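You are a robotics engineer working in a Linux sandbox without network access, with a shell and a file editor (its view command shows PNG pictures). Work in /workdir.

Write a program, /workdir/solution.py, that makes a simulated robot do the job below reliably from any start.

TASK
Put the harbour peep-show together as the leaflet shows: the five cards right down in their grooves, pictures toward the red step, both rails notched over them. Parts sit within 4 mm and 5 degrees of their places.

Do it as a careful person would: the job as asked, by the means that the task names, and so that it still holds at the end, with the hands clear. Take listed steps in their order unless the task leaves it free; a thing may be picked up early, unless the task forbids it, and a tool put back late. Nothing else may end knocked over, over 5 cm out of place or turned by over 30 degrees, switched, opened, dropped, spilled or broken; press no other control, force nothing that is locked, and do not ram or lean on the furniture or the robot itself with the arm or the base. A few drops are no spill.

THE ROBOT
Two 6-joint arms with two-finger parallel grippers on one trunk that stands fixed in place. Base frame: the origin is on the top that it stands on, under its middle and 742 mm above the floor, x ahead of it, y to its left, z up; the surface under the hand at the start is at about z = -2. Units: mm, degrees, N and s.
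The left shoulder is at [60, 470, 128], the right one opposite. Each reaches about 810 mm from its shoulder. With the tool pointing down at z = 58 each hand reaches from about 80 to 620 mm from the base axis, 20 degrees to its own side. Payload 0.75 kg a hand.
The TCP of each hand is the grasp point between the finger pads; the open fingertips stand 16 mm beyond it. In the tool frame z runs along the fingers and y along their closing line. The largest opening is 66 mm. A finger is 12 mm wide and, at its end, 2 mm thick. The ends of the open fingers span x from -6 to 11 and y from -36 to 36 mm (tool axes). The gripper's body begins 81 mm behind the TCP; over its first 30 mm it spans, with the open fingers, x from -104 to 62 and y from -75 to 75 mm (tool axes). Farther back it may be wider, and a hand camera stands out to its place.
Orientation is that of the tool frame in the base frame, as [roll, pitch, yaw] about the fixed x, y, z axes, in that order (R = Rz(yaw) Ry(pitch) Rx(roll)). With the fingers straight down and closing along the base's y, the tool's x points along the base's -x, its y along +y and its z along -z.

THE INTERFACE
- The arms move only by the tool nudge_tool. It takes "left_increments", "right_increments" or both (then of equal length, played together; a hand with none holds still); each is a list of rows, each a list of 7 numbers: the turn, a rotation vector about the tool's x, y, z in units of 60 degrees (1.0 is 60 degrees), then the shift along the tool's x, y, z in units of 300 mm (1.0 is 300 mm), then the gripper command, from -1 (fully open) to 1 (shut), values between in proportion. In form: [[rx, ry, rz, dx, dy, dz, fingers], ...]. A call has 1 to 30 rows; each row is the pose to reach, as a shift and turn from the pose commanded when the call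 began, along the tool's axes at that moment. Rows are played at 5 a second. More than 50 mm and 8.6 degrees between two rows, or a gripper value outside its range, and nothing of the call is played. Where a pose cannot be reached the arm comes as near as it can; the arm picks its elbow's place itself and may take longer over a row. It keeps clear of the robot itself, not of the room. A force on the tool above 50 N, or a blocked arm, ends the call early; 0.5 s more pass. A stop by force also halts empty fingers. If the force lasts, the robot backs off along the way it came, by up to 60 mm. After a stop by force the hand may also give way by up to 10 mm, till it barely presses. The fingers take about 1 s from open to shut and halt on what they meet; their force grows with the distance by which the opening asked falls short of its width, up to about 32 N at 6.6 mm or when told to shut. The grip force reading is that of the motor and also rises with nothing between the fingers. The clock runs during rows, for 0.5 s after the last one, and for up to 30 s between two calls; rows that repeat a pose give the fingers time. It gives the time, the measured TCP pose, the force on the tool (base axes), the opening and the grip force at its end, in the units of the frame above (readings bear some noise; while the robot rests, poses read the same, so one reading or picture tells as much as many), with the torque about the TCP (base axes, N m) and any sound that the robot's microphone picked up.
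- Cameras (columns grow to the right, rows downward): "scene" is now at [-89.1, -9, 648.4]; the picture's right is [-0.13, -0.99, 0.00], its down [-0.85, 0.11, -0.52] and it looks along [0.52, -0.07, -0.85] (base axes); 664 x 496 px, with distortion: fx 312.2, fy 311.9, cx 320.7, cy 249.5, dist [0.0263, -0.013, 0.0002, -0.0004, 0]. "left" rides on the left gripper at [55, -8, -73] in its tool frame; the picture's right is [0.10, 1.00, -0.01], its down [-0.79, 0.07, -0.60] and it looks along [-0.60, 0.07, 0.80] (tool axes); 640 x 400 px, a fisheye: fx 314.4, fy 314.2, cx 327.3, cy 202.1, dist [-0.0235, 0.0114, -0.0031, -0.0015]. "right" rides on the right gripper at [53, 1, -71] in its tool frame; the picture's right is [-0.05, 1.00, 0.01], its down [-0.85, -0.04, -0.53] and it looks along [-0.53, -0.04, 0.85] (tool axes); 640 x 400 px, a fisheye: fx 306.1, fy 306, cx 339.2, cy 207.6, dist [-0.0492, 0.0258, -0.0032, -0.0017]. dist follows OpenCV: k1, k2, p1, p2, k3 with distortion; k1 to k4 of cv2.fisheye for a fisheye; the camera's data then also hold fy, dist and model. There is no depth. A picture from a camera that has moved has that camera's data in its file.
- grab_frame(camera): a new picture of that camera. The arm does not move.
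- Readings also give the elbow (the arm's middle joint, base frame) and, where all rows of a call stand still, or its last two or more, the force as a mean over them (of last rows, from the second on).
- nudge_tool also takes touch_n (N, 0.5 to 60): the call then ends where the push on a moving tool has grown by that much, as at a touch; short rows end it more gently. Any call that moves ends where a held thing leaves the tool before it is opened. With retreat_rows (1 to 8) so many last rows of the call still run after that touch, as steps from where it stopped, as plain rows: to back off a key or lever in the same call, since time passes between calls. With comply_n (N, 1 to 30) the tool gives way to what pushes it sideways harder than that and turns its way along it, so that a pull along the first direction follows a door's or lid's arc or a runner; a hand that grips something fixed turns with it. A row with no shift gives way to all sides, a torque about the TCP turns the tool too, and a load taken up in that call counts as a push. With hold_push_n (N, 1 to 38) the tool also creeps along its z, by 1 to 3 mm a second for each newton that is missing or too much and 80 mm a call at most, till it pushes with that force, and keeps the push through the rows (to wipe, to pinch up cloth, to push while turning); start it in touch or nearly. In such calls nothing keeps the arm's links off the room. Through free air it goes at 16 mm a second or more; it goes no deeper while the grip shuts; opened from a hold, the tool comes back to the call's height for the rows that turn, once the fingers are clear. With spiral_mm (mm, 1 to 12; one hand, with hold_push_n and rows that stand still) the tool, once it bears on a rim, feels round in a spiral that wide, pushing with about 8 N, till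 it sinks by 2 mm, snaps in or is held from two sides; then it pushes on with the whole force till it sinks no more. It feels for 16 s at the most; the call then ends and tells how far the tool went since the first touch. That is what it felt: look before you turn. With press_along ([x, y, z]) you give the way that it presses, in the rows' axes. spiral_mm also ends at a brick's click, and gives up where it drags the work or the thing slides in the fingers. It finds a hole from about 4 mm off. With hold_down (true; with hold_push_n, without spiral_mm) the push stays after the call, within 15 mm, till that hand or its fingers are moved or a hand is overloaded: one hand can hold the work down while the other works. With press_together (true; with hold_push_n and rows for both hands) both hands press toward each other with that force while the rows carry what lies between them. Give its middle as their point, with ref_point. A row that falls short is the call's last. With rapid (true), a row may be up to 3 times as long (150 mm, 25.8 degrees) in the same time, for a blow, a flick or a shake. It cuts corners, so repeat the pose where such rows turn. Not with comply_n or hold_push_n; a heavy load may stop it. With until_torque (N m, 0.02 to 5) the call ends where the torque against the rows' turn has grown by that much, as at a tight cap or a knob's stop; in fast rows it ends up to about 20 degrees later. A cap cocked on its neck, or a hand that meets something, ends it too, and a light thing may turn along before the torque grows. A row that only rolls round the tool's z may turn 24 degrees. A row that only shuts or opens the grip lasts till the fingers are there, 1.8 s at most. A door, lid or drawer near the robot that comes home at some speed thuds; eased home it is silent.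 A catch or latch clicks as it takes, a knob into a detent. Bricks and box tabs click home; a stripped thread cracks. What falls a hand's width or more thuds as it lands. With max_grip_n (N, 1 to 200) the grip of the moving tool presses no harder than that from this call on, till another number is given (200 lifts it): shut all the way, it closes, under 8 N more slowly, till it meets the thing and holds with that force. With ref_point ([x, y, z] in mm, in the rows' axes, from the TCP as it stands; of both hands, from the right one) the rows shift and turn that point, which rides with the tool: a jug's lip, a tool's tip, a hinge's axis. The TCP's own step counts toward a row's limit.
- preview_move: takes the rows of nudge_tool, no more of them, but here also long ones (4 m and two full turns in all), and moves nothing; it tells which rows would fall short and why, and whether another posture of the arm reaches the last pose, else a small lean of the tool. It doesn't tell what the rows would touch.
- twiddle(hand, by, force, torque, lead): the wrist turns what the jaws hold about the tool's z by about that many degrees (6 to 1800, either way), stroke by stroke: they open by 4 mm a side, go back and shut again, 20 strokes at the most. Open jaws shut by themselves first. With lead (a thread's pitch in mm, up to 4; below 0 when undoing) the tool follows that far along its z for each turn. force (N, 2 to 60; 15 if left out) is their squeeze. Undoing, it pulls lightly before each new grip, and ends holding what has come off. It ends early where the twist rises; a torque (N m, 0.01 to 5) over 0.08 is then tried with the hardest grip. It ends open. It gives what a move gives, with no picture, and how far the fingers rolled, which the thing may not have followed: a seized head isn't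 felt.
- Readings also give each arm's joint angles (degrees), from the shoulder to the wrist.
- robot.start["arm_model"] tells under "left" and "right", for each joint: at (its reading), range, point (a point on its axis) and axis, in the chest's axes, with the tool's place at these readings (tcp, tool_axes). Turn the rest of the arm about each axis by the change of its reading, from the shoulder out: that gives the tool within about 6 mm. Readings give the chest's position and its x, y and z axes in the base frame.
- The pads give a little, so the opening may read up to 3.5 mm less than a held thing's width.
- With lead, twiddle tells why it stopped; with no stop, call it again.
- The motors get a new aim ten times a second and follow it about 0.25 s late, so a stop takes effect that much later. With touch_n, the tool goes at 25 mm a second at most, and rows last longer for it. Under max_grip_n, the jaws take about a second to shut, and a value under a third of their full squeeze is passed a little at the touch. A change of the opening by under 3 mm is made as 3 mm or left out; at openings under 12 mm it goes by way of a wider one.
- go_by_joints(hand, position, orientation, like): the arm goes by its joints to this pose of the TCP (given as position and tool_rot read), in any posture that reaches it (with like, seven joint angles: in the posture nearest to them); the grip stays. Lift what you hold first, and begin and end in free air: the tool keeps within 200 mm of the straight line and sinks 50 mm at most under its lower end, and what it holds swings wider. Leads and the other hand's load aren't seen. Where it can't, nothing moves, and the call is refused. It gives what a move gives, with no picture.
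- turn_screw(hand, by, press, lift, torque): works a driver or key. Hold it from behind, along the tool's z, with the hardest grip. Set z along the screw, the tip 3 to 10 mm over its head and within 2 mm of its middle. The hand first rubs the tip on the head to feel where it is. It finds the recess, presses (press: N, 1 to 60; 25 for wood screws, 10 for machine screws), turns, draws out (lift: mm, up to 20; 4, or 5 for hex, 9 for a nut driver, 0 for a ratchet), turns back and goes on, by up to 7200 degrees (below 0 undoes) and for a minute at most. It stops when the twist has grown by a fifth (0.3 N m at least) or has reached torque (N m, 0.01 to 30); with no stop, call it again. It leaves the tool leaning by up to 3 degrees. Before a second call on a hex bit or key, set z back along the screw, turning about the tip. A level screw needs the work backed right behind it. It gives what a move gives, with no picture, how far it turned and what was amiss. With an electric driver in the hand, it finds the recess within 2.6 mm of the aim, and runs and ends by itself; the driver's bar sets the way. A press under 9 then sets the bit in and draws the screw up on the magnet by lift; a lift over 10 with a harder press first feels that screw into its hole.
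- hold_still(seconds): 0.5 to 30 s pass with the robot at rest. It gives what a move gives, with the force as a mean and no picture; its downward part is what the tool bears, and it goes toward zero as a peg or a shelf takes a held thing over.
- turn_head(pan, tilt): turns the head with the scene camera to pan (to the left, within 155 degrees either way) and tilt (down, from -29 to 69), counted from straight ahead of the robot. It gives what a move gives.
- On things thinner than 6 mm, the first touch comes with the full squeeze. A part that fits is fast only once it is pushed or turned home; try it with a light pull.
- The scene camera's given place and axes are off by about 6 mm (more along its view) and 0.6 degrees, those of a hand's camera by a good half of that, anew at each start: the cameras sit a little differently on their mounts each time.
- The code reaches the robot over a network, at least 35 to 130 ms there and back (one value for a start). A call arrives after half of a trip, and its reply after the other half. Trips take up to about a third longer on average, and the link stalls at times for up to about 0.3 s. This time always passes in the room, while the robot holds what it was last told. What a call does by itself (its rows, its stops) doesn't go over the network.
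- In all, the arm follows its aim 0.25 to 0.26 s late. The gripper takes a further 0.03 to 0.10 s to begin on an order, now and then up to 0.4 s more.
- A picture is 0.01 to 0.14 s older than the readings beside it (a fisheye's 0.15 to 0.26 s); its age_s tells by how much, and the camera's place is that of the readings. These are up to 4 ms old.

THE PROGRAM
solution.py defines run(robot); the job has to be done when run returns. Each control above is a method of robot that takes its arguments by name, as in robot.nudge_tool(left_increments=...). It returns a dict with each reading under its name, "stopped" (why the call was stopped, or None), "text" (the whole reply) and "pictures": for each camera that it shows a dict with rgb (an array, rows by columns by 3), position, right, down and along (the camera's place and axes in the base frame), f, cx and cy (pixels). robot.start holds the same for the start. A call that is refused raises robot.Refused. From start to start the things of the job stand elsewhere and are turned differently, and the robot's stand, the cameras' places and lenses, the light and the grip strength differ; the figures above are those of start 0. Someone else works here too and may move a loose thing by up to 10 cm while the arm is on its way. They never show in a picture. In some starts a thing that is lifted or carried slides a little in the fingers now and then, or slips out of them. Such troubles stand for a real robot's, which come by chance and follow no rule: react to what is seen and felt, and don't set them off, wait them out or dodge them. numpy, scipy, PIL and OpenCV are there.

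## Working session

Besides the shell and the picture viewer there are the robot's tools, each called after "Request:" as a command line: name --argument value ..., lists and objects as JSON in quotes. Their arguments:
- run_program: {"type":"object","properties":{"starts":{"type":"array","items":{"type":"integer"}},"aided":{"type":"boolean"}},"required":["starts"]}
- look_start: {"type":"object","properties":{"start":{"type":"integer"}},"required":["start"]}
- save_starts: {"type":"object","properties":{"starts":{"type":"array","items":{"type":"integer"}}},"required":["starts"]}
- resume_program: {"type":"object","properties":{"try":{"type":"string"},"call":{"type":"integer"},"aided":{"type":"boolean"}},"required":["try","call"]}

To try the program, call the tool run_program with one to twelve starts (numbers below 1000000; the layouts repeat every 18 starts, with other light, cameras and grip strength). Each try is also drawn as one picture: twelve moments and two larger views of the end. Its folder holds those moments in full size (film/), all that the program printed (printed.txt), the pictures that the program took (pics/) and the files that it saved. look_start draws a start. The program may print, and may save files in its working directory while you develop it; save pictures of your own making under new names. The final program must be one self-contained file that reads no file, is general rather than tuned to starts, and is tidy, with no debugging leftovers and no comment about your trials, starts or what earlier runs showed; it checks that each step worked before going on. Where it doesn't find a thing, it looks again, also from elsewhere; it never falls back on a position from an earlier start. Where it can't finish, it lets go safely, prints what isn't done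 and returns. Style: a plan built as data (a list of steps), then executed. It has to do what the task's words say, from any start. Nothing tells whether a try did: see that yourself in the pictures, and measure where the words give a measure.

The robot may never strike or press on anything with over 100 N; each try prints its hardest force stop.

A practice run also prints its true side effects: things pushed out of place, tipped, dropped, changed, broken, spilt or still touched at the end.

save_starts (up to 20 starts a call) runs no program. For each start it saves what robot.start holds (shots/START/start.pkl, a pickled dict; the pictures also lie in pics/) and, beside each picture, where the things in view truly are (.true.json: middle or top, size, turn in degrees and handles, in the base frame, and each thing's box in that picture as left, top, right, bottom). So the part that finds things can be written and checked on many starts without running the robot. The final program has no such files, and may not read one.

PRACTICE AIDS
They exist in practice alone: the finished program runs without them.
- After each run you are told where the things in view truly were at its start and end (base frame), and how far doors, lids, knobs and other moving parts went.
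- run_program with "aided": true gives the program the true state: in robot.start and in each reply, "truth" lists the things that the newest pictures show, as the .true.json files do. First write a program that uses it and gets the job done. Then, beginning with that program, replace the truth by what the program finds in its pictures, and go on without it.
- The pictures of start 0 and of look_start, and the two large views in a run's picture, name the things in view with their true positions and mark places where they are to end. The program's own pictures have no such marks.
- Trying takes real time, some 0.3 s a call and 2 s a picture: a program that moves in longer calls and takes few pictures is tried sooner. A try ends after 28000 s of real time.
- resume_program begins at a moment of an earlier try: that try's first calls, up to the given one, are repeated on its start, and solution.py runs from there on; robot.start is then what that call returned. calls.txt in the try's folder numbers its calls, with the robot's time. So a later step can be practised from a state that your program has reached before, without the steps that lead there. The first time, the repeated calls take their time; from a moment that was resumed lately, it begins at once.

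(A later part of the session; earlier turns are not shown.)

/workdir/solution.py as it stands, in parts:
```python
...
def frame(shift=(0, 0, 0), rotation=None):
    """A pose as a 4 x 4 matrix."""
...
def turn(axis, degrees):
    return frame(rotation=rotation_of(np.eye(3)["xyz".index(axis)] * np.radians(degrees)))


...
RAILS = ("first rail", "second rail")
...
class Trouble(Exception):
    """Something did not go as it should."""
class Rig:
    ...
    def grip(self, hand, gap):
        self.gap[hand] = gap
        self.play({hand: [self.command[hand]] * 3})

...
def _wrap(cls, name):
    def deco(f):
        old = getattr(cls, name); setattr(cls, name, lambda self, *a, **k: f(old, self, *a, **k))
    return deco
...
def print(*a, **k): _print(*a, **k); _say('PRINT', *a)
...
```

```bash
cd /workdir && cat src/d_vision.py src/e_rig.py
```

```text
# ---------------------------------------------------------------- matching shapes to pictures

class Outline:
    """The points on a thing's edges that should show in a picture, with the colours on either side."""

    def __init__(self, eyes, camera, name):
        self.name, self.viewer, self.picture = name, camera + " camera", eyes.pictures[camera]
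        shape, size = eyes.shapes[name], eyes.belief.size(name)
        pose = eyes.belief.relative(name, self.viewer)[0]
        places = carry(pose, size * shape.points)
        index = np.nonzero(self.picture.shows(self.picture.project(places)))[0]
        places = places[index]
        pixels = self.picture.project(places)
        along = self.picture.project(places + shape.tangents[index] @ pose[:3, :3].T) - pixels
        normals = unit(along)[:, ::-1] * (-1, 1)
        probes = pixels[:, None] + normals[:, None] * np.array([[-1.3], [-0.05], [0.05], [1.3]])
        depth, material, colour = eyes.expect(camera, probes)
        distance = np.linalg.norm(places, axis=1)
        jumps = np.linalg.norm(np.diff(colour, axis=1), axis=2)
        crease, (near, far) = material[:, 0] == material[:, 3], np.sort(depth[:, 1:3], 1).T
        plain = (jumps[:, [0, 2]] < 18) | (~crease & (far > near + 5))[:, None] & (depth[:, 1:3] == near[:, None])
        good = (far > distance - 0.6) & (jumps[:, 1] > 20) & plain.all(1)
        good &= (material != MATERIALS.index("vague")).all(1)
        good &= np.linalg.norm(along, axis=1) * distance > 0.25 * self.picture.focal[0]
        if name not in HANDS:
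            good &= (material != MATERIALS.index("robot")).all(1) & (read(self.picture.black, probes).min(1) < 0.5)
        self.points, self.edges = shape.points[index[good]], shape.edges[index[good]]
        self.normals, self.zoom = normals[good], self.picture.focal[0] / distance[good]
        self.tones, self.known = tone(colour[good, ::3]), material[good, ::3, None] > 0
        self.leeway, self.worth = np.where(crease[good], 0, 0.5), np.where(crease[good], 0.3, 1)
        if name in HANDS:
            self.known = material[good, ::3, None] == MATERIALS.index("robot")
        self.targets = self.found = None

    def likeness(self, image, pixels, gap, chosen=slice(None)):
        """How well the picture at these pixels shows each point's edge, from 0 to 1."""
        sides = [read(image, pixels + sign * gap * self.normals[chosen]) for sign in (-1, 1)]
        due = [np.where(self.known[chosen, i], self.tones[chosen, i], side) for i, side in enumerate(sides)]
        seen, due = sides[1] - sides[0], due[1] - due[0]
        due[..., 0] += np.clip(2 * seen[..., 0] - due[..., 0], -self.leeway[chosen], self.leeway[chosen])
        strength, full = (np.sqrt(np.einsum("...i,...i", v, v)) + 1e-3 for v in (seen, due))
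        agreement = np.maximum(np.einsum("...i,...i", seen, due) / strength / full, 0)
        return agreement ** 3 * np.minimum(strength / (0.5 * full + 0.06), 1)

    def linear(self, belief):
        """The points' pixels, how they move across their edges with the thing's twist, and that twist."""
        pose, twists = belief.relative(self.name, self.viewer)
        points = belief.size(self.name) * self.points
        pixels = self.picture.project(carry(pose, points + 0.01 * np.eye(4)[:, None, 1:]))
        slopes = ((pixels[1:] - pixels[0]) * self.normals).sum(2).T / 0.01
        return pixels[0], np.hstack([slopes, np.cross(points, slopes)]), twists

    def match(self, belief, reach):
        """Seeks each point's edge in the picture, so many pixels to either side."""
        pixels = self.linear(belief)[0]
        steps = np.arange(-reach - 1.5, reach + 1.6, 0.5)
        lines = pixels + steps[:, None, None] * self.normals
        profile = read(self.picture.rgb, lines)
        slope = np.linalg.norm(profile[4:] - profile[:-4], axis=2)
        likeness = self.likeness(self.picture.sharp, lines[3:-3], 1.6)
        peaks = (slope[1:-1] >= slope[2:]) & (slope[1:-1] > slope[:-2]) & (slope[1:-1] > 9) & (likeness > 0.3)
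        score = peaks * likeness * np.exp(-(steps[3:-3, None] / reach) ** 2)
        best, each = score.argmax(0), np.arange(len(pixels))
        before, top, after = (slope[best + i, each] for i in range(3))
        low, high = profile[best, each].sum(1), profile[best + 6, each].sum(1)
        glare = 0.25 * (high - low) / (high + low + 1)
        offset = steps[best + 3] + np.clip(0.25 * (before - after) / np.minimum(before - 2 * top + after, -1e-6), -1, 1)
        self.targets, self.found = pixels + self.normals * (offset + glare)[:, None], score.max(0) > 0

    def misses(self, pixels):
        return np.where(self.found, ((pixels - self.targets) * self.normals).sum(1), 1e3)

    def evidence(self, belief, tolerance):
        """Normal equations in the unknowns, allowing for outliers and for errors that points share."""
        pixels, slopes, twists = self.linear(belief)
        misses = self.misses(pixels)
        weights = 1 / (1 + (misses / np.hypot(tolerance, 0.3 * self.zoom)) ** 2) ** 2
        sharing = np.bincount(self.edges, weights)[self.edges]
        weights /= 0.35 ** 2 + sharing * (0.25 ** 2 + (0.2 * self.zoom) ** 2)
        matrix, vector = slopes.T @ (slopes * weights[:, None]), slopes.T @ (weights * misses)
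        damping = np.linalg.inv(np.eye(6) + matrix * spread(0.12, 0.05) ** 2)
        return twists.T @ damping @ matrix @ twists, twists.T @ damping @ vector


class Eyes:
    """Keeps the belief in line with the newest pictures."""

    def __init__(self, belief):
        self.belief, self.pictures, self.shapes = belief, {}, dict(SHAPES)
        self.random = np.random.default_rng(0)

    def expect(self, camera, pixels):
        """Distance, material and colour that the belief predicts at these pixels."""
        belief, eye = self.belief, self.belief.pose(camera + " camera")
        rays = self.pictures[camera].rays(pixels).reshape(-1, 3) @ eye[:3, :3].T
        depth, material, up = np.full(len(rays), np.inf), np.zeros(len(rays), int), np.zeros(len(rays))
        for name, shape in self.shapes.items():
            if belief.knows(name):
                pose, size = belief.pose(name), belief.size(name)
                reach, kind, normal = shape.cast(carry(inverse(pose), eye[:3, 3]) / size, rays @ pose[:3, :3])
                nearer = reach * size < depth
                depth[nearer], material[nearer] = reach[nearer] * size, kind[nearer]
                up[nearer] = normal[nearer] @ pose[2, :3]
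        colour = PALETTE[material] * (0.62 + 0.38 * np.maximum(up, 0))[:, None]
        grid = pixels.shape[:-1]
        return depth.reshape(grid), material.reshape(grid), colour.reshape(*grid, 3)

    def outlines(self, cameras, names):
        outlines = [Outline(self, camera, name) for camera in cameras for name in names]
        return [outline for outline in outlines if len(outline.points) > 5]

    def search(self, outlines, root):
        """Tries many states that the belief allows; gives the best, in standard deviations."""
        views = [outline.linear(self.belief) for outline in outlines]
        count = sum(len(outline.points) for outline in outlines)
        swing = sum(twists.T @ slopes.T @ slopes @ twists for _, slopes, twists in views) / count
        values, modes = np.linalg.eigh(root.T @ swing @ root)
        if values.sum() < 1.0:
            return np.zeros(len(root))
        modes, widths = modes[:, values > 0.2], np.sqrt(values[values > 0.2])
        picks = [np.nonzero(self.random.random(len(outline.points)) < 240 / count)[0] for outline in outlines]

        def rate(states, soft):
            total = 0
            for outline, chosen in zip(outlines, picks):
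                pose, twists = self.belief.relative(outline.name, outline.viewer)
                points = self.belief.size(outline.name) * outline.points
                middle, steps = points.mean(0), states @ (twists @ root @ modes).T
                turned = (points[chosen] - middle) @ Rotation.from_rotvec(-steps[:, 3:]).as_matrix()
                moved = turned + (middle + steps[:, :3] + np.cross(steps[:, 3:], middle))[:, None]
                pixels = outline.picture.project(carry(pose, moved))
                image, gap = (outline.picture.soft, 3.0) if soft else (outline.picture.sharp, 1.6)
                total = total + outline.likeness(image, pixels, gap, chosen).sum(1)
            return total / sum(map(len, picks)) - 0.002 * (states ** 2).sum(1)

        trials = int(np.clip(20 * np.prod(1 + widths), 200, 4000))
        states = np.vstack([0 * widths, 1.2 * self.random.normal(size=(trials, len(widths)))])
        for radius, keep in ((2.0, 30), (1.2, 12), (0.7, 6), (0.4, 3)):
            best = states[np.argsort(-rate(states, soft=radius > 1 and widths.max() > 2.5))[:keep]]
            jitter = self.random.normal(size=(min(trials, 600) // keep, keep, len(widths)))
            states = np.vstack([best, *(best + jitter * np.minimum(radius / widths, 0.5))])
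        return modes @ states[rate(states, soft=False).argmax()]

    def align(self, cameras, names, least=0.0):
        """Fits these things to the pictures. Gives the share of their edges that was found; a poor fit
        leaves the belief as it was."""
        outlines = self.outlines(cameras, names)
        if sum(len(outline.points) for outline in outlines) < 25:
            return 0.0
        before, belief, root = self.belief.copy(), self.belief, self.belief.root()
        state = self.search(outlines, root)
        belief.shift(root @ state)
        matrix = np.eye(len(root))
        for reach, renew in ((5, True), (4, False)) * int(state.any()) + ((3, False), (3, False), (2, True)):
            outlines = self.outlines(cameras, names) if renew else outlines
            for outline in outlines:
                outline.match(belief, reach)
            for tolerance in (reach, 0.7 * reach, 0.5 * reach):
                matrix, vector = np.eye(len(root)), state.copy()
                for outline in outlines:
                    weight, pull = outline.evidence(belief, tolerance)
                    matrix += root.T @ weight @ root
                    vector += root.T @ pull
                step = -np.linalg.solve(matrix, vector)
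                state += step
                belief.shift(root @ step)
        belief.cov = root @ np.linalg.solve(matrix, root.T)
        hits = sum(o.worth @ (abs(o.misses(o.linear(belief)[0])) < np.hypot(1.0, 0.4 * o.zoom)) for o in outlines)
        share = hits / max(sum(outline.worth.sum() for outline in outlines), 20)
        if share < least:
            belief.become(before)
        return share

    def suppose(self, name, pose):
        """Takes the thing to be at this pose; one that is not known yet is taken to rest on the board."""
        if not self.belief.knows(name):
            self.belief.put(name, "board", np.eye(4), spread(0, 0))
        self.belief.local[name] = inverse(self.belief.pose(self.belief.parent[name])) @ pose

    def recognise(self, cameras, name, guesses, about, least, enough=0.88):
        """Fits one guess after another till one is good enough, and keeps the best. `about` is the place on
        the thing that their doubts refer to. Tells whether the thing was found."""
        belief = self.belief
        start = best = belief.copy()
        for guess in guesses:
            belief.become(start)
            self.suppose(name, guess.pose)
            belief.loosen(name, guess.doubt, guess.pose @ about)
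            score = self.align(cameras, [name]) - guess.handicap
            if score > least:
                least, best = score, belief.copy()
            if score > enough:
                break
        belief.become(best)
        return best is not start

    def colouring(self, cameras, card, pose):
        """How well the pictures show a card's colour at this pose, from 0 to 1."""
        before, scores = self.belief.copy(), []
        self.suppose(card, pose)
        for camera in cameras:
            picture = self.pictures[camera]
            places = carry(self.belief.relative(card, camera + " camera")[0], self.belief.scale * SHAPES[card].filling)
            pixels = picture.project(places)
            seen = picture.shows(pixels) & (self.expect(camera, pixels)[1] == MATERIALS.index(card))
            scores += list(alike(read(picture.sharp, pixels), COLOURS[card])[seen & (read(picture.black, pixels) < 0.5)])
        self.belief.become(before)
        return np.sum(scores) / max(len(scores), 20)

    def spot(self, camera, name, rest, height, count):
        """Seeks a thing by its colours all over the work top, at any heading. `rest` is how it lies, with
        its middle at the origin, and `height` the height of that. Once the board is known, its felt serves
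        as the colour standard. Gives the likeliest poses."""
        picture, shape, size, cell = self.pictures[camera], self.shapes[name], self.belief.scale, 2.5
        ground = np.dstack(np.meshgrid(np.arange(-60, 600, cell), np.arange(-480, 480, cell), height, indexing="ij"))
        pixels = picture.project(carry(inverse(self.belief.pose(camera + " camera")), ground))
        tones, known = read(picture.sharp, pixels), self.expect(camera, pixels)[1]
        felt = picture.shows(pixels) & (known == MATERIALS.index("felt")) & (read(picture.black, pixels) < 0.5)
        if felt.sum() > 500:
            tones += tone(COLOURS["felt"]) - np.median(tones[felt], 0)
        span = np.arange(-50, 51) * cell / size
        rays = unit(np.dstack(np.meshgrid(span, span, -1e4, indexing="ij"))).reshape(-1, 3)
        plan = shape.cast(carry(inverse(rest), (0, 0, 1e4)), rays @ rest[:3, :3])[1].reshape(len(span), -1)
        layers = []
        for material in np.nonzero(np.bincount(plan.ravel())[2:] > 60)[0] + 2:
            inside = np.float32(plan == material)
            around = cv2.dilate(inside, np.ones((17, 17))) - cv2.dilate(inside, np.ones((11, 11)))
            new = picture.shows(pixels) & (cv2.dilate(np.uint8(known == material), np.ones((5, 5))) == 0)
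            low, high = TONE_RANGES[MATERIALS[material]]
            match = np.clip(0.5 + 8 * np.minimum(tones - low, high - tones).min(2), 0, 1)
            layers.append((np.float32(new * match), inside / inside.sum() - around / around.sum()))
        headings, scores, found = np.arange(0, 360, 4), [], []
        for heading in headings:
            spin = cv2.getRotationMatrix2D((50, 50), float(heading), 1)
            scores.append(np.mean([cv2.filter2D(image, -1, cv2.warpAffine(stencil, spin, stencil.shape))
                                   for image, stencil in layers], 0))
        headings, scores = headings[np.argmax(scores, 0)], np.max(scores, 0)
        while len(found) < count and scores.max() > 0.5:
            best = np.unravel_index(scores.argmax(), scores.shape)
            found.append(frame(ground[best]) @ turn("z", headings[best]) @ scaled(rest, size))
            scores[shape.distance(carry(inverse(found[-1]), ground) / size) < 30] = 0
        return found

    def flatten(self, camera, pose, size):
        """The picture of a rectangle round a pose in its y-z plane, at a pixel a millimetre, and what of it is in view."""
        picture = self.pictures[camera]
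        up, left = np.meshgrid(*(side / 2 - np.arange(side) for side in size), indexing="ij")
        pixels = picture.project(carry(inverse(self.belief.pose(camera + " camera")) @ pose, np.dstack([0 * up, left, up])))
        return read(picture.rgb, pixels), picture.shows(pixels)

    def sheet(self, camera, guess):
        """The pose of the white leaflet in the plane of a guess, if it is there."""
        rgb, seen = self.flatten(camera, guess, (440, 860))
        paper = seen & (rgb.min(2) > 0.68 * rgb.max(2)) & (rgb.max(2) > 0.55 * np.percentile(rgb.max(2), 90))
        rows, columns = fullest(paper - 0.4 * seen, SHEET)
        if paper[rows, columns].mean() < 0.55:
            return None
        up, left = (np.subtract(paper.shape, SHEET) / 2) - (rows.start, columns.start)
        return guess @ frame((0, left, up))

    def ink(self, camera, panel):
        """The hue of the strongest ink in one of the leaflet's pictures, against that of the paper."""
        rgb, seen = self.flatten(camera, panel, np.add(PANEL, 56))
        paper = np.percentile(rgb.reshape(-1, 3), 80, axis=0)
        pixels = rgb[fullest(seen & ((rgb / paper).min(2) < 0.75), PANEL)].reshape(-1, 3)
        strongest = pixels[np.argsort((pixels / paper).min(1))[:400]]
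        return (tone(strongest).mean(0) - tone(paper))[1:]


def fullest(image, size):
    """The window of this size in which an image sums highest."""
    sums = cv2.matchTemplate(np.float32(image), np.ones(size, np.float32), cv2.TM_CCORR)
    return tuple(slice(first, first + side) for first, side in zip(np.unravel_index(sums.argmax(), sums.shape), size))


def card_order(inks):
    """The cards that these inks stand for, and how clearly they are told apart."""
    hues = tone([COLOURS[card] for card in CARDS])[:, 1:]
    order = linear_sum_assignment(-np.array(inks) @ hues.T)[1]
    margin = min((inks[i] - inks[j]) @ unit(hues[order[i]] - hues[order[j]]) for i, j in combinations(range(5), 2))
    return [CARDS[index] for index in order], margin
# ---------------------------------------------------------------- moving and looking

DOWN = turn("y", 180)
FINGER_END = np.array([3.5, 0, 16.0])


class Trouble(Exception):
    """Something did not go as it should."""


class Rig:
    """Moves the hands to true poses in spite of the joints' friction, and takes the pictures."""

    PLAY = np.radians([0.15, 1.1, 0.38, 0.14, 0.22, 0.14])

    def __init__(self, robot):
        self.robot = robot
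        self.chains = {hand: Chain(robot.start, hand) for hand in HANDS}
        self.belief = Belief(self.chains)
        self.eyes = Eyes(self.belief)
        self.read, self.opening = {}, {}
        self.note(robot.start)
        self.command, self.gap = dict(self.read), dict(self.opening)
        self.trim = {hand: np.radians([0, -0.5, 0, 0, 0, 0]) for hand in HANDS}
        self.slack = {hand: np.zeros(6) for hand in HANDS}
        for hand in HANDS:
            mount = inverse(self.read[hand]) @ Picture(robot.start["pictures"][hand]).pose
            self.belief.put(hand + " camera", hand, mount, spread(3, 0.35))
        self.mount_head(robot.start["pictures"]["scene"])

    def mount_head(self, data):
        self.belief.put("scene camera", None, Picture(data).pose, spread((5, 5, 8), 0.6))

    def turn_head(self, pan, tilt):
        self.note(self.robot.turn_head(pan=float(pan), tilt=float(tilt)))
        self.mount_head(self.robot.grab_frame(camera="scene")["pictures"]["scene"])

    def note(self, reply):
        for hand, chain in self.chains.items():
            rotation = Rotation.from_euler("xyz", reply[hand + "_tool_rot"], degrees=True).as_matrix()
            self.read[hand], self.opening[hand] = frame(reply[hand + "_position"], rotation), reply[hand + "_opening"]
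            self.belief.follow(hand, chain.solve(self.read[hand], np.radians(reply[hand + "_joint angles"])[chain.MOVING]))

    def look(self, *cameras):
        """Takes pictures and places their cameras against the board; gives those that could be placed."""
        self.eyes.shapes.update({hand: hand_shape(self.opening[hand]) for hand in HANDS})
        self.eyes.pictures = {c: Picture(self.robot.grab_frame(camera=c)["pictures"][c]) for c in cameras}
        for hand in HANDS:
            if hand in cameras and self.gap[hand] > 25:
                self.eyes.align([hand], [hand], least=0.7)
        if not self.belief.knows("stage"):
            return []
        self.belief.loosen("stage", spread((0.3, 0.3, 0), (0, 0, 0.2)))
        self.belief.loosen("scene camera", spread(0.1, 0.02))
        return [camera for camera in cameras if self.eyes.align([camera], ["board", "stage"], least=0.5) >= 0.5]

    def path(self, hand, goal, count):
        """Poses to command along a straight line, each ahead of its place by the joints' friction."""
        chain, offsets = self.chains[hand], self.belief.offsets[hand]
        goal = goal @ inverse(self.belief.local[hand])
        first, last = self.belief.joints[hand] + offsets, chain.posture(goal)
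        start, joints, poses = chain.forward(first)[0], first, []
        for share in 0.5 - 0.5 * np.cos(np.pi * np.arange(1, count + 1) / count):
            pose, guess = between(start, goal, share), first + share * (last - first)
            if abs(last - first).max() > 0.7:
                pose[:3, :3] = chain.forward(guess)[0][:3, :3]
            before, joints = joints, chain.solve(pose, guess) if chain.stretch(pose) < 598 else guess
            self.slack[hand] = np.clip(self.slack[hand] + (joints - before) / np.radians(0.04), -1, 1)
            poses.append(chain.forward(joints - offsets + self.trim[hand] + self.PLAY * self.slack[hand])[0])
        return poses, joints - offsets

    def play(self, paths):
        """Commands these poses, row by row and both hands together."""
        rows = [{hand: self.command[hand] for hand in paths}]
        for poses in zip(*paths.values()):
            last, row = rows[-1], dict(zip(paths, poses))
            parts = 1 + int(max((np.array(apart(last[hand], row[hand])) / (48, 8.2)).max() for hand in paths))
            rows += [{hand: between(last[hand], row[hand], (i + 1) / parts) for hand in paths} for i in range(parts)]
        for begin in range(1, len(rows), 20):
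            increments = {}
            for hand in paths:
                steps = [inverse(self.command[hand]) @ row[hand] for row in rows[begin:begin + 20]]
                fingers = np.clip(1 - self.gap[hand] / 33, -1, 1)
                increments[hand + "_increments"] = [
                    np.r_[np.degrees(vector_of(step)) / 60, step[:3, 3] / 300, fingers].tolist() for step in steps]
            reply = self.robot.nudge_tool(**increments)
            self.command.update(rows[begin:begin + 20][-1])
            self.note(reply)
            if reply["stopped"] or "short by" in reply["text"]:
                for hand in paths:
                    self.command[hand] = self.chains[hand].forward(self.belief.joints[hand] + self.trim[hand])[0]
                raise Trouble(f"a move ended early ({reply['stopped'] or 'out of reach'})")

    def move(self, goals, pace=40.0, free=True):
        """Takes each hand straight to its goal, by at most `pace` mm a row. What a move through free air
        misses is allowed for from then on."""
        count = 2
        for hand, goal in goals.items():
            mm, degrees = apart(self.belief.pose(hand), goal)
            swing = np.degrees(abs(self.chains[hand].posture(goal) - self.belief.joints[hand] - self.belief.offsets[hand]))
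            count = max(count, int(1.6 * max(mm, 5.5 * degrees, 4 * swing.max()) / pace) + 2)
        paths = {hand: self.path(hand, goal, count) for hand, goal in goals.items()}
        self.play({hand: poses + poses[-1:] for hand, (poses, _) in paths.items()})
        if free:
            for hand, (_, joints) in paths.items():
                self.trim[hand] += 0.7 * np.clip(joints - self.belief.joints[hand], -0.06, 0.06)

    def grip(self, hand, gap):
        self.gap[hand] = gap
        self.play({hand: [self.command[hand]] * 3})

    def aloft(self, hand, pose, height=20.0):
        """The pose, raised till the fingers and their load are so far above the finished peep-show, and leant
        toward the shoulder as far as it takes to reach it."""
        belief, part = self.belief, self.belief.load(hand)
        points = carry(belief.local[part], belief.scale * SHAPES[part].corners) if part else [FINGER_END]
        height += belief.scale * (RAIL_SEATS["left"].pose[2, 3] + RAIL_TOP)
        height += belief.pose("board")[2, 3] if belief.knows("board") else BOARD_DEPTH
        axis = unit(np.cross((0, 0, 1), self.chains[hand].shoulder - pose[:3, 3]))
        for lean in np.radians(range(0, 65, 5)):
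            leant = frame(pose[:3, 3], rotation_of(axis * lean) @ pose[:3, :3])
            leant = raised(leant, height - carry(leant, points)[:, 2].min())
            if self.chains[hand].strain(leant) < 3:
                return leant
        raise Trouble(f"a place is out of the {hand} hand's reach")

    def lookout(self, hand, y=0.0):
        """Where a hand waits, with its camera on the stage."""
        pose = self.belief.pose("stage", (GROOVES[2], y, 0)) @ turn("z", -65 * SIDE[hand])
        return self.aloft(hand, pose @ frame((-210, 0, 0)) @ turn("y", -25) @ DOWN, 35)

    def stand_back(self):
        """Takes both hands to their lookouts, and opens those that are empty."""
        self.gap.update({hand: 66 for hand in HANDS if not self.belief.load(hand)})
        self.move({hand: self.lookout(hand) for hand in HANDS})
```

```bash
cd /workdir && cat src/g_grips.py src/h_job.py src/i_plan.py src/z_debug.py
```

```text
# ---------------------------------------------------------------- choosing grips

# The tool's pose in the part's axes, the width between the pads, how far they open beforehand, and how
# ill the grip suits seating the part and passing it to the other hand.
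Grip = namedtuple("Grip", "pose width gap seating passing")
IMPOSSIBLE, HANDOVER = 100.0, 25.0


def pinch(spot, lean, way, beyond):
    """A tool that comes down on a spot and closes along its x, with the fingers ending so far beyond it."""
    return spot @ turn("x", lean) @ turn("z", way) @ DOWN @ frame((0, 0, beyond) - FINGER_END)


def grips(part, size):
    for way, (room, tight) in product((-90, 90), ((30, 0.0), (15, 0.6))):
        if part in CARDS:
            for lean in range(-40, 41, 10):
                pose = pinch(frame((0, 0, size * CARD_TOP - 9)), lean, way, 13)
                yield Grip(pose, 3, 3 + room, tight + (lean / 25) ** 2, IMPOSSIBLE)
            continue
        for roll, y, lean in product((0, 90, 180, 270), (-42, -14, 14, 42), range(-30, 31, 15)):
            high, wide = size * np.array((12, RAIL_TOP) if roll % 180 else (RAIL_TOP, 12))
            spot = frame((0, size * y, size * RAIL_TOP / 2)) @ turn("y", roll)
            spot = spot @ frame((0, 0, max(high / 2 - 11, 5.5 + abs(lean) / 14 - high / 2)))
            outer = abs(y) > PITCH
            yield Grip(pinch(spot, lean, way, 4), wide, round(wide) + room,
                       tight + (lean / 20) ** 2 + 2 * outer + IMPOSSIBLE * (roll > 0),
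                       tight + (lean / 20 + np.sign(y)) ** 2 + 2 * (not outer))


def cheapest(options):
    return min(options, key=lambda option: option[0])


class Planner:
    """Weighs grips by the arms' reach and by the room round the gripper, for one part and its seat."""

    def __init__(self, rig, part, seat):
        self.belief, self.chains, self.part, self.seat = rig.belief, rig.chains, part, seat
        others = [name for name in SHAPES if name != part and self.belief.knows(name)]
        mast = [(45 * np.cos(angle), 45 * np.sin(angle), z) for angle in np.arange(0, 6.3, 0.5) for z in range(0, 400, 20)]
        self.obstacles = np.vstack([mast] + [carry(self.belief.pose(name), self.belief.scale * SHAPES[name].points)
                                             for name in others])

    @staticmethod
    def crowding(pose, gap, points, wanted):
        room = hand_bulk(gap).distance(carry(inverse(pose), points)).min()
        return IMPOSSIBLE if room < 0 else 5 * max(1 - room / wanted, 0) ** 2

    def cost(self, hand, pose, gap, lift):
        """How awkward it is to come down to this pose from so far above."""
        if pose[2, 2] > -0.64:
            return IMPOSSIBLE
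        strain = max(self.chains[hand].strain(pose), self.chains[hand].strain(raised(pose, lift)))
        return strain if strain >= IMPOSSIBLE else strain + self.crowding(pose, gap, self.obstacles, 8)

    def seating(self, hand, hold):
        """The cost of seating the part with this hold, and the tool's pose then."""
        ends = [goal @ hold for goal in self.belief.goals(self.part, self.seat)]
        return cheapest((self.cost(hand, end, release_gap(self.part), self.seat.depth + 20), end) for end in ends)

    def choose(self, hands, taking):
        """The best hand and grip, and the part's pose for it; `taking` gives the cost of a grip and that pose."""
        options = []
        for hand, grip in product(hands, grips(self.part, self.belief.scale)):
            cost, pose = taking(hand, grip)
            if cost < IMPOSSIBLE:
                seating = grip.seating + (self.seating(hand, grip.pose)[0] if grip.seating < IMPOSSIBLE else 0)
                cost += min(seating, HANDOVER + grip.passing)
            options.append((cost, hand, grip, pose))
        if cheapest(options)[0] >= IMPOSSIBLE:
            raise Trouble(f"there is no way to take the {self.part}")
        return cheapest(options)[1:]

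    def pick(self):
        pose = self.belief.pose(self.part)

        def taking(hand, grip):
            return self.cost(hand, pose @ grip.pose, grip.gap, 40) + max(0, -SIDE[hand] * pose[1, 3]) / 50, pose

        return self.choose(HANDS, taking)

    def handover(self):
        giver, hold = self.belief.parent[self.part], inverse(self.belief.local[self.part])
        body, meeting = carry(hold, hand_bulk(45).points), frame((320, 0, self.belief.pose("board")[2, 3] + 200))

        def taking(taker, grip):
            tools = {giver: hold, taker: grip.pose}
            left, right = (tools[hand][:3, 2] for hand in HANDS)
            crowding = self.crowding(grip.pose, grip.gap, body, 40)
            if crowding >= IMPOSSIBLE or abs(left @ right) > 0.95:
                return IMPOSSIBLE, None
            y, z = unit(right - left), -unit(left + right)
            pose = meeting @ frame(rotation=[np.cross(y, z), y, z])
            return crowding + sum(self.chains[hand].strain(pose @ tool) for hand, tool in tools.items()), pose

        return self.choose([OTHER[giver]], taking)


def release_gap(part):
    return 16 if part in CARDS else 28
# ---------------------------------------------------------------- handling the parts

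class Job:
    """The steps of the plan. Each starts from what is known now, so that it can be tried again."""

    def __init__(self, robot):
        self.rig = Rig(robot)
        self.belief, self.scout = self.rig.belief, Scout(self.rig)
        self.order = None

    def goal(self, part, seat):
        pose = self.belief.pose(part)
        return min(self.belief.goals(part, seat), key=lambda goal: apart(goal, pose)[1])

    def miss(self, part, seat):
        """How far the two ends of the part's lower edge are from their places."""
        ends = np.array([(0, -66, 0), (0, 66, 0)])
        return carry(inverse(self.goal(part, seat)) @ self.belief.pose(part), ends) - ends

    def seated(self, part, seat):
        at_rest = self.belief.knows(part) and self.belief.parent[part] not in HANDS
        return at_rest and (abs(self.miss(part, seat)) < (4, 4, 3)).all()

    def lose(self, part, why):
        if self.belief.parent[part] not in HANDS:
            self.belief.forget(part)
        raise Trouble(why)

    def watch(self, part, cameras=CAMERAS):
        self.rig.look(*cameras)
        if not self.scout.track(part, cameras):
            self.lose(part, f"the {part} is not where it was")

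    def take(self, part, hand, grip):
        """Closes in on a part under the cameras' eyes, and shuts the fingers on it."""
        rig, belief = self.rig, self.belief
        for distance in (60, 30):
            for _ in range(3):
                goal = belief.pose(part) @ grip.pose
                rig.move({hand: goal @ frame((0, 0, -distance))})
                self.watch(part, (hand, "scene") if belief.parent[part] not in HANDS else CAMERAS)
                if max(apart(goal, belief.pose(part) @ grip.pose)) < 6:
                    break
        rig.move({hand: belief.pose(part) @ grip.pose}, pace=15, free=False)
        rig.grip(hand, 0)
        if not grip.width - 4 < rig.opening[hand] < grip.width + 3:
            rig.grip(hand, grip.gap)
            self.lose(part, f"the fingers missed the {part}")
        self.clamp(part, hand)

    def clamp(self, part, hand):
        """Notes that the part now sits flat and midway between the pads."""
        belief = self.belief
        local = inverse(belief.pose(hand)) @ belief.pose(part)
        axis = abs(local[1, :3]).argmax()
        local = frame(rotation=rotation_of(np.cross(local[:3, axis] * np.sign(local[1, axis]), (0, 1, 0)))) @ local
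        local[1, 3] -= carry(local, belief.scale * SHAPES[part].middle)[1]
        belief.put(part, hand, local, spread(0, 0))
        belief.loosen(part, spread((1, 0.7, 1), (0.7, 1, 0.7)), belief.pose(hand))

    def pick(self, part, seat):
        rig, belief = self.rig, self.belief
        hand, grip, pose = Planner(rig, part, seat).pick()
        rig.gap.update({hand: grip.gap, OTHER[hand]: 66})
        rig.move({hand: rig.aloft(hand, pose @ grip.pose @ frame((0, 0, -60)), 30),
                  OTHER[hand]: rig.lookout(OTHER[hand], seat.pose[1, 3])})
        self.take(part, hand, grip)
        self.lift(hand)
        self.watch(part, (hand, "scene"))

    def lift(self, hand):
        """Draws the hand straight up, and on till it is above everything."""
        rig, belief = self.rig, self.belief
        if rig.aloft(hand, belief.pose(hand))[2, 3] > belief.pose(hand)[2, 3] + 5:
            rig.move({hand: raised(belief.pose(hand), 40)}, pace=20, free=False)
        if rig.aloft(hand, belief.pose(hand))[2, 3] > belief.pose(hand)[2, 3] + 5:
            rig.move({hand: rig.aloft(hand, belief.pose(hand))})

    def pass_on(self, part, seat):
        """Gives the part to the other hand, which takes it by other faces."""
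        rig, belief = self.rig, self.belief
        giver, hold, back = belief.parent[part], inverse(belief.local[part]), frame((0, 0, -80))
        taker, grip, meeting = Planner(rig, part, seat).handover()
        rig.gap[taker] = grip.gap
        rig.move({taker: frame((0, 40 * SIDE[taker], 0)) @ meeting @ grip.pose @ back,
                  giver: frame((0, 40 * SIDE[giver], 0)) @ meeting @ hold @ back})
        rig.move({giver: meeting @ hold})
        self.watch(part)
        self.take(part, taker, grip)
        rig.grip(giver, rig.opening[giver] + 20)
        rig.move({giver: belief.pose(giver) @ back}, pace=25, free=False)
        rig.move({giver: frame((0, 80 * SIDE[giver], 0)) @ belief.pose(giver)})

    def bring(self, part, seat, height, aside=(0, 0), pace=8.0):
        """Takes the held part to this height over its seat; gives how far from that it seems to have got."""
        offset = (*aside, height)
        goal = self.goal(part, seat) @ frame(offset) @ inverse(self.belief.local[part])
        self.rig.move({self.belief.parent[part]: goal}, pace=pace, free=height > self.belief.scale * seat.depth + 2)
        return self.miss(part, seat) - offset

    def enter(self, part, seat):
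        """Feels the held part into the mouth of its seat, and backs off whenever it strays or stays behind."""
        rim = self.belief.scale * seat.depth
        for _ in range(6):
            self.bring(part, seat, rim + 7)
            self.watch(part)
            for height in (3, -0.5, -3.5, -7):
                error = self.bring(part, seat, rim + height)
                if height + error[:, 2].max() < -4:
                    self.watch(part)
                    if self.miss(part, seat)[:, 2].max() < rim - 2.5:
                        return
                if abs(error[:, :2]).max() > 1.8 - 0.2 * min(height, 0) or error[:, 2].mean() > 3.5:
                    break
        raise Trouble(f"the {part} catches on the rim of its seat")

    def lower(self, part, seat):
        """Eases the held part right down by short steps, with a nudge to one side if it sticks."""
        for aside in ((0, 0), (0, 0), (1.5, 0), (-1.5, 0), (0, 1.5), (0, -1.5)):
            start = max(self.miss(part, seat)[:, 2].mean(), 0)
            for height in np.linspace(start, -seat.press, int((start + seat.press) / 6) + 2)[1:]:
                if self.bring(part, seat, height, aside)[:, 2].mean() > 5:
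                    break
            self.watch(part)
            if self.miss(part, seat)[:, 2].max() < 3:
                return
        raise Trouble(f"the {part} does not go right down")

    def insert(self, part, seat):
        """Carries the held part over its seat, lines it up and eases it home."""
        rig, belief = self.rig, self.belief
        hand = belief.parent[part]
        rig.gap[OTHER[hand]] = 66
        end = Planner(rig, part, seat).seating(hand, inverse(belief.local[part]))[1]
        rig.move({hand: rig.aloft(hand, end), OTHER[hand]: rig.lookout(OTHER[hand], np.clip(seat.pose[1, 3], -55, 55))})
        self.watch(part)
        self.bring(part, seat, belief.scale * seat.depth + 20, pace=25)
        self.watch(part)
        self.enter(part, seat)
        self.lower(part, seat)

    def release(self, part, seat):
        rig, belief = self.rig, self.belief
        hand = belief.parent[part]
        belief.hang(part, seat.owner)
        rig.grip(hand, release_gap(part))
        rig.move({hand: raised(belief.pose(hand), 50)}, pace=20, free=False)
        self.watch(part)
        rig.stand_back()

    def fit(self, part, seat):
        """Gets a part into its seat from wherever it is."""
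        belief = self.belief
        if not belief.knows(part):
            self.scout.locate(part)
        if self.seated(part, seat):
            return
        if belief.parent[part] not in HANDS:
            self.pick(part, seat)
        for _ in range(3 * (part in RAILS)):
            if Planner(self.rig, part, seat).seating(belief.parent[part], inverse(belief.local[part]))[0] < HANDOVER:
                break
            self.pass_on(part, seat)
        self.insert(part, seat)
        self.release(part, seat)
        if not self.seated(part, seat):
            raise Trouble(f"the {part} did not stay in its seat")

    # ------------------------------------------------------------ the steps

    def find_stage(self):
        self.scout.find_stage()

    def find_cards(self):
        self.rig.look(*CAMERAS)
        for card in CARDS:
            self.scout.locate(card, fresh=False)

    def read_leaflet(self):
        self.order = self.scout.read_leaflet()

    def fit_card(self, number):
        self.fit(self.order[number], GROOVE_SEATS[number])

    def check_cards(self):
        self.scout.review(CARDS)
        for number in range(len(CARDS)):
            self.fit_card(number)

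    def find_rails(self):
        for rail in RAILS:
            if not self.belief.knows(rail):
                self.scout.locate(rail)

    def fit_rail(self, side):
        """Uses the rail that is already there or in hand, or else the one that is easier to bring."""
        belief, seat = self.belief, RAIL_SEATS[side]
        self.find_rails()
        free = [rail for rail in RAILS if not self.seated(rail, RAIL_SEATS[OTHER[side]])]
        self.fit(max(free, key=lambda rail: belief.pose(rail)[2, 3] + 20 * belief.pose(rail)[2, 2]), seat)

    def check_rails(self):
        self.scout.review(RAILS)
        for side in RAIL_SEATS:
            self.fit_rail(side)

    # ------------------------------------------------------------ after a mishap

    def recover(self):
        """Takes the hands clear, and makes sure of what they hold and of where the stage is."""
        rig, belief = self.rig, self.belief
        for hand in HANDS:
            if not belief.load(hand) and rig.gap[hand] == 0:
                rig.grip(hand, rig.opening[hand] + 14)
            self.lift(hand)
        if not belief.knows("stage"):
            return
        rig.stand_back()
        if len(rig.look(*CAMERAS)) < 2:
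            self.find_stage()
        for hand in HANDS:
            part = belief.load(hand)
            if part and rig.opening[hand] < 1.2 and (part in RAILS or not self.scout.track(part, CAMERAS)):
                belief.forget(part)

    def put_away(self):
        """Leaves nothing in the hands: a card goes into a holder, a rail onto the board."""
        rig, belief = self.rig, self.belief
        for hand, side in SIDE.items():
            part = belief.load(hand)
            if part in CARDS:
                seats = [seat for seat in HOLDER_SEATS if self.scout.vacant([belief.place(seat)])]
                self.fit(part, max(seats, key=lambda seat: side * seat.pose[1, 3]))
            elif part in RAILS:
                pose = belief.pose("board", (106, 210 * side, 0)) @ turn("z", -90 * side) @ DOWN
                lowest = carry(pose @ belief.local[part], belief.scale * SHAPES[part].corners)[:, 2].min()
                rig.move({hand: rig.aloft(hand, pose)})
                rig.move({hand: raised(pose, pose[2, 3] - lowest + 1)}, pace=15, free=False)
                belief.forget(part)
                rig.grip(hand, rig.opening[hand] + 14)
                self.lift(hand)
# ---------------------------------------------------------------- the plan

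Step = namedtuple("Step", "text action arguments", defaults=[()])
ATTEMPTS = 5
PLAN = [
    Step("find the stage", Job.find_stage),
    Step("find the cards", Job.find_cards),
    Step("read the leaflet", Job.read_leaflet),
    *(Step(f"put card {number + 1} into its groove", Job.fit_card, (number,)) for number in range(len(CARDS))),
    Step("check that all cards still sit", Job.check_cards),
    Step("find the rails", Job.find_rails),
    Step("notch the right rail over the cards", Job.fit_rail, ("right",)),
    Step("notch the left rail over the cards", Job.fit_rail, ("left",)),
    Step("check that both rails still sit", Job.check_rails),
]


def attempt(job, step, times):
    """Tries a step till it works, and takes the hands clear after each failure; tells whether it worked."""
    mishaps = (Trouble, job.rig.robot.Refused)
    for _ in range(times):
        try:
            step.action(job, *step.arguments)
            return True
        except mishaps as trouble:
            print(f"Could not {step.text}: {trouble}.")
        try:
            job.recover()
        except mishaps as trouble:
            print(f"Could not take the hands clear: {trouble}.")
    return False


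def run(robot):
    job = Job(robot)
    for number, step in enumerate(PLAN):
        if not attempt(job, step, ATTEMPTS):
            attempt(job, Step("put down what is held", Job.put_away), 2)
            print("Not done: " + "; ".join(left.text for left in PLAN[number:]) + ".")
            return
    print("The peep-show is together.")


# ================================================================ development only
import pickle, traceback, time
np.set_printoptions(precision=2, suppress=True, linewidth=220)
_LOG, _LOOKS, _N = [], [], [0]
def _six(T): return np.r_[T[:3, 3], np.degrees(vector_of(T))].round(1)
def _say(*a): _LOG.append(' '.join(str(x) for x in a))
def _wrap(cls, name):
    def deco(f):
        old = getattr(cls, name); setattr(cls, name, lambda self, *a, **k: f(old, self, *a, **k))
    return deco
@_wrap(Rig, 'note')
def _(old, s, r):
    s.last = r; old(s, r)
    extra = [l for l in r['text'].split('\n') if any(w in l.lower() for w in ('sound', 'heard', 'thud', 'short', 'stop', 'slip', 'clear'))]
    if r['stopped'] or extra: _say('   !!', r['t'], r['stopped'], extra)
@_wrap(Rig, 'move')
def _(old, s, goals, **k):
    s._free = k.get('free', True)
    try: old(s, goals, **k)
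    finally:
        s._free = None
        for h, g in goals.items():
            p = s.belief.pose(h)
            _say(f"  mv t{s.last['t']:.0f}", h[0], g[:3, 3].round(0), 'err', (p - g)[:3, 3].round(1), np.degrees(vector_of(p @ inverse(g))).round(1), 'F', s.last[h + '_wrist_force'], 'o', s.opening[h], 'trim', np.degrees(s.trim[h]).round(1), k or '')
@_wrap(Rig, 'grip')
def _(old, s, h, g):
    p = s.belief.pose(h); old(s, h, g); _say('  grip', h, g, '->', s.opening[h], s.last[h + '_grip_force'], _six(inverse(p) @ s.belief.pose(h)))
@_wrap(Picture, '__init__')
def _(old, s, d):
    old(s, d); s.data = dict(d, rgb=cv2.imencode('.png', np.asarray(d['rgb']))[1])
@_wrap(Rig, 'look')
def _(old, s, *c):
    _say(' LOOK', len(_LOOKS), c); before = vars(s.belief.copy()); before.pop('chains')
    try: return old(s, *c)
    finally: _LOOKS.append(dict(belief=before, opening=dict(s.opening), gap=dict(s.gap), pics={k: p.data for k, p in s.eyes.pictures.items()}))
@_wrap(Eyes, 'align')
def _(old, s, cams, names, **k):
    n = names[-1]; ref = cams[0] + ' camera' if n in HANDS + ('stage',) else s.belief.parent[n]
    a = inverse(s.belief.pose(ref)) @ s.belief.pose(n); r = old(s, cams, names, **k)
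    d = _six(inverse(a) @ inverse(s.belief.pose(ref)) @ s.belief.pose(n))
    if n in HANDS + ('stage',): _LOG[-1] += f' | {cams[0][0]}:{n[0]} {r:.2f} {np.linalg.norm(d[:3]):.1f}'
    else: _say('   al', n, f'{r:.2f}', d)
    return r
@_wrap(Job, 'insert')
def _(old, s, part, seat):
    s._seat = (part, seat); _say('INSERT', part); old(s, part, seat)
@_wrap(Job, 'release')
def _(old, s, part, seat):
    old(s, part, seat); _say('PRINT', part[:3], *abs(s.miss(part, seat)).max(0).round(1))
@_wrap(Job, 'watch')
def _(old, s, part, *a):
    old(s, part, *a)
    if getattr(s, '_seat', [0])[0] == part: _say('   miss', part, s.miss(*s._seat).round(1).tolist())
@_wrap(Scout, 'track')
def _(old, s, part, cams):
    a = s.belief.local[part] @ frame(SHAPES[part].middle); r = old(s, part, cams); d = _six(inverse(a) @ s.belief.local[part] @ frame(SHAPES[part].middle))
    if abs(d).max() > 3: _say('SHIFT', len(_LOOKS) - 1, part, s.belief.parent[part], d); _print(f'[{part[:3]} {abs(d).max():.0f}]', end='')
    return r
@_wrap(Planner, 'choose')
def _(old, s, *a):
    r = old(s, *a); _say('CHOOSE', s.part, r[0], _six(r[1].pose), np.round(r[1][1:], 1), _six(r[2])); return r
_co = card_order
def card_order(inks):
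    r = _co(inks); _say('LEAFLET', r, np.round(inks, 2).tolist())
    if r[0] != ['yellow', 'green', 'red', 'blue', 'purple'] or r[1] < .12: print('LEAFLET', r)
    return r
_MOVES = []
@_wrap(Rig, 'play')
def _(old, s, paths):
    q0 = {h: s.belief.joints[h].copy() for h in paths}
    old(s, paths)
    for h in paths:
        q = s.belief.joints[h]
        _MOVES.append(dict(h=h, q0=q0[h], q=q.copy(), cmd=s.chains[h].solve(s.command[h], q), trim=s.trim[h].copy(), slack=s.slack[h].copy(), n=len(paths[h]), t=s.last['t'], F=s.last[h + '_wrist_force'], load=s.belief.load(h), free=getattr(s, '_free', None)))
_print = print
def print(*a, **k): _print(*a, **k); _say('PRINT', *a)
_run = run
def run(robot):
    t = time.process_time()
    try: _run(robot)
    except Exception: print(traceback.format_exc()[-700:]); _say(traceback.format_exc())
    print('cpu', round(time.process_time() - t), 'looks', len(_LOOKS))
    open('log.txt', 'w').write('\n'.join(_LOG) + '\n')
    pickle.dump(dict(start={k: v for k, v in robot.start.items() if k != 'pictures'}, looks=_LOOKS, moves=_MOVES), open('looks.pkl', 'wb'))
```

```bash
cd /workdir && cat build.sh && cp solution.py good_debug_018.py && cat > fault.py <<'EOF'

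# ================================================================ fault injection (development only)
_F = dict(n=0, kind=None, done=False)
def _drop(s, hand):
    s.rig.grip(hand, 50); s.rig.grip(hand, 0); print('(dropped)')
    raise Trouble('a move ended early (emulated slip)')
@_wrap(Job, '__init__')
def _(old, s, robot):
    old(s, robot)
    _F['kind'] = KINDS[int(abs(robot.start['left_position'][0]) * 10 + abs(robot.start['right_position'][1]) * 10) % len(KINDS)]
    print('fault', _F['kind'])
@_wrap(Job, 'pick')
def _(old, s, part, seat):
    k = _F['kind']
    if part in RAILS:
        _F['n'] += 1
        if k == 'AB' and _F['n'] == 1:
            s.belief.local[part] = frame((25, -45, 0)) @ s.belief.local[part] @ turn('z', 15); print('(moved)')
    if k == 'AB' and part == 'red' and not _F.get('red'):
        _F['red'] = 1; s.belief.local[part] = s.belief.local[part] @ frame((0, 18, 0)); print('(card moved)')
    old(s, part, seat)
    if part in RAILS and k == 'AB' and _F['n'] == 2: _drop(s, s.belief.parent[part])
    if part == 'blue' and k == 'E' and not _F['done']:
        _F['done'] = True; _drop(s, s.belief.parent[part])
@_wrap(Job, 'enter')
def _(old, s, part, seat):
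    if part in RAILS and _F['kind'] == 'D' and not _F['done']:
        _F['done'] = True; _drop(s, s.belief.parent[part])
    old(s, part, seat)
EOF
./build.sh && (echo "KINDS = ['AB','AB','D','E']"; cat fault.py) >> solution.py && python -c "import solution"
```

```text
#!/bin/bash
cd /workdir
python3 - "$1" <<'P'
import glob,sys
fs=sorted(glob.glob('src/[a-y]_*.py' if sys.argv[1]=='final' else 'src/[a-z]_*.py'))
open('solution.py','w').write('\n\n\n'.join(open(f).read().strip('\n') for f in fs)+'\n')
P
python3 -c "import solution" && wc -l solution.py
1556 solution.py
```

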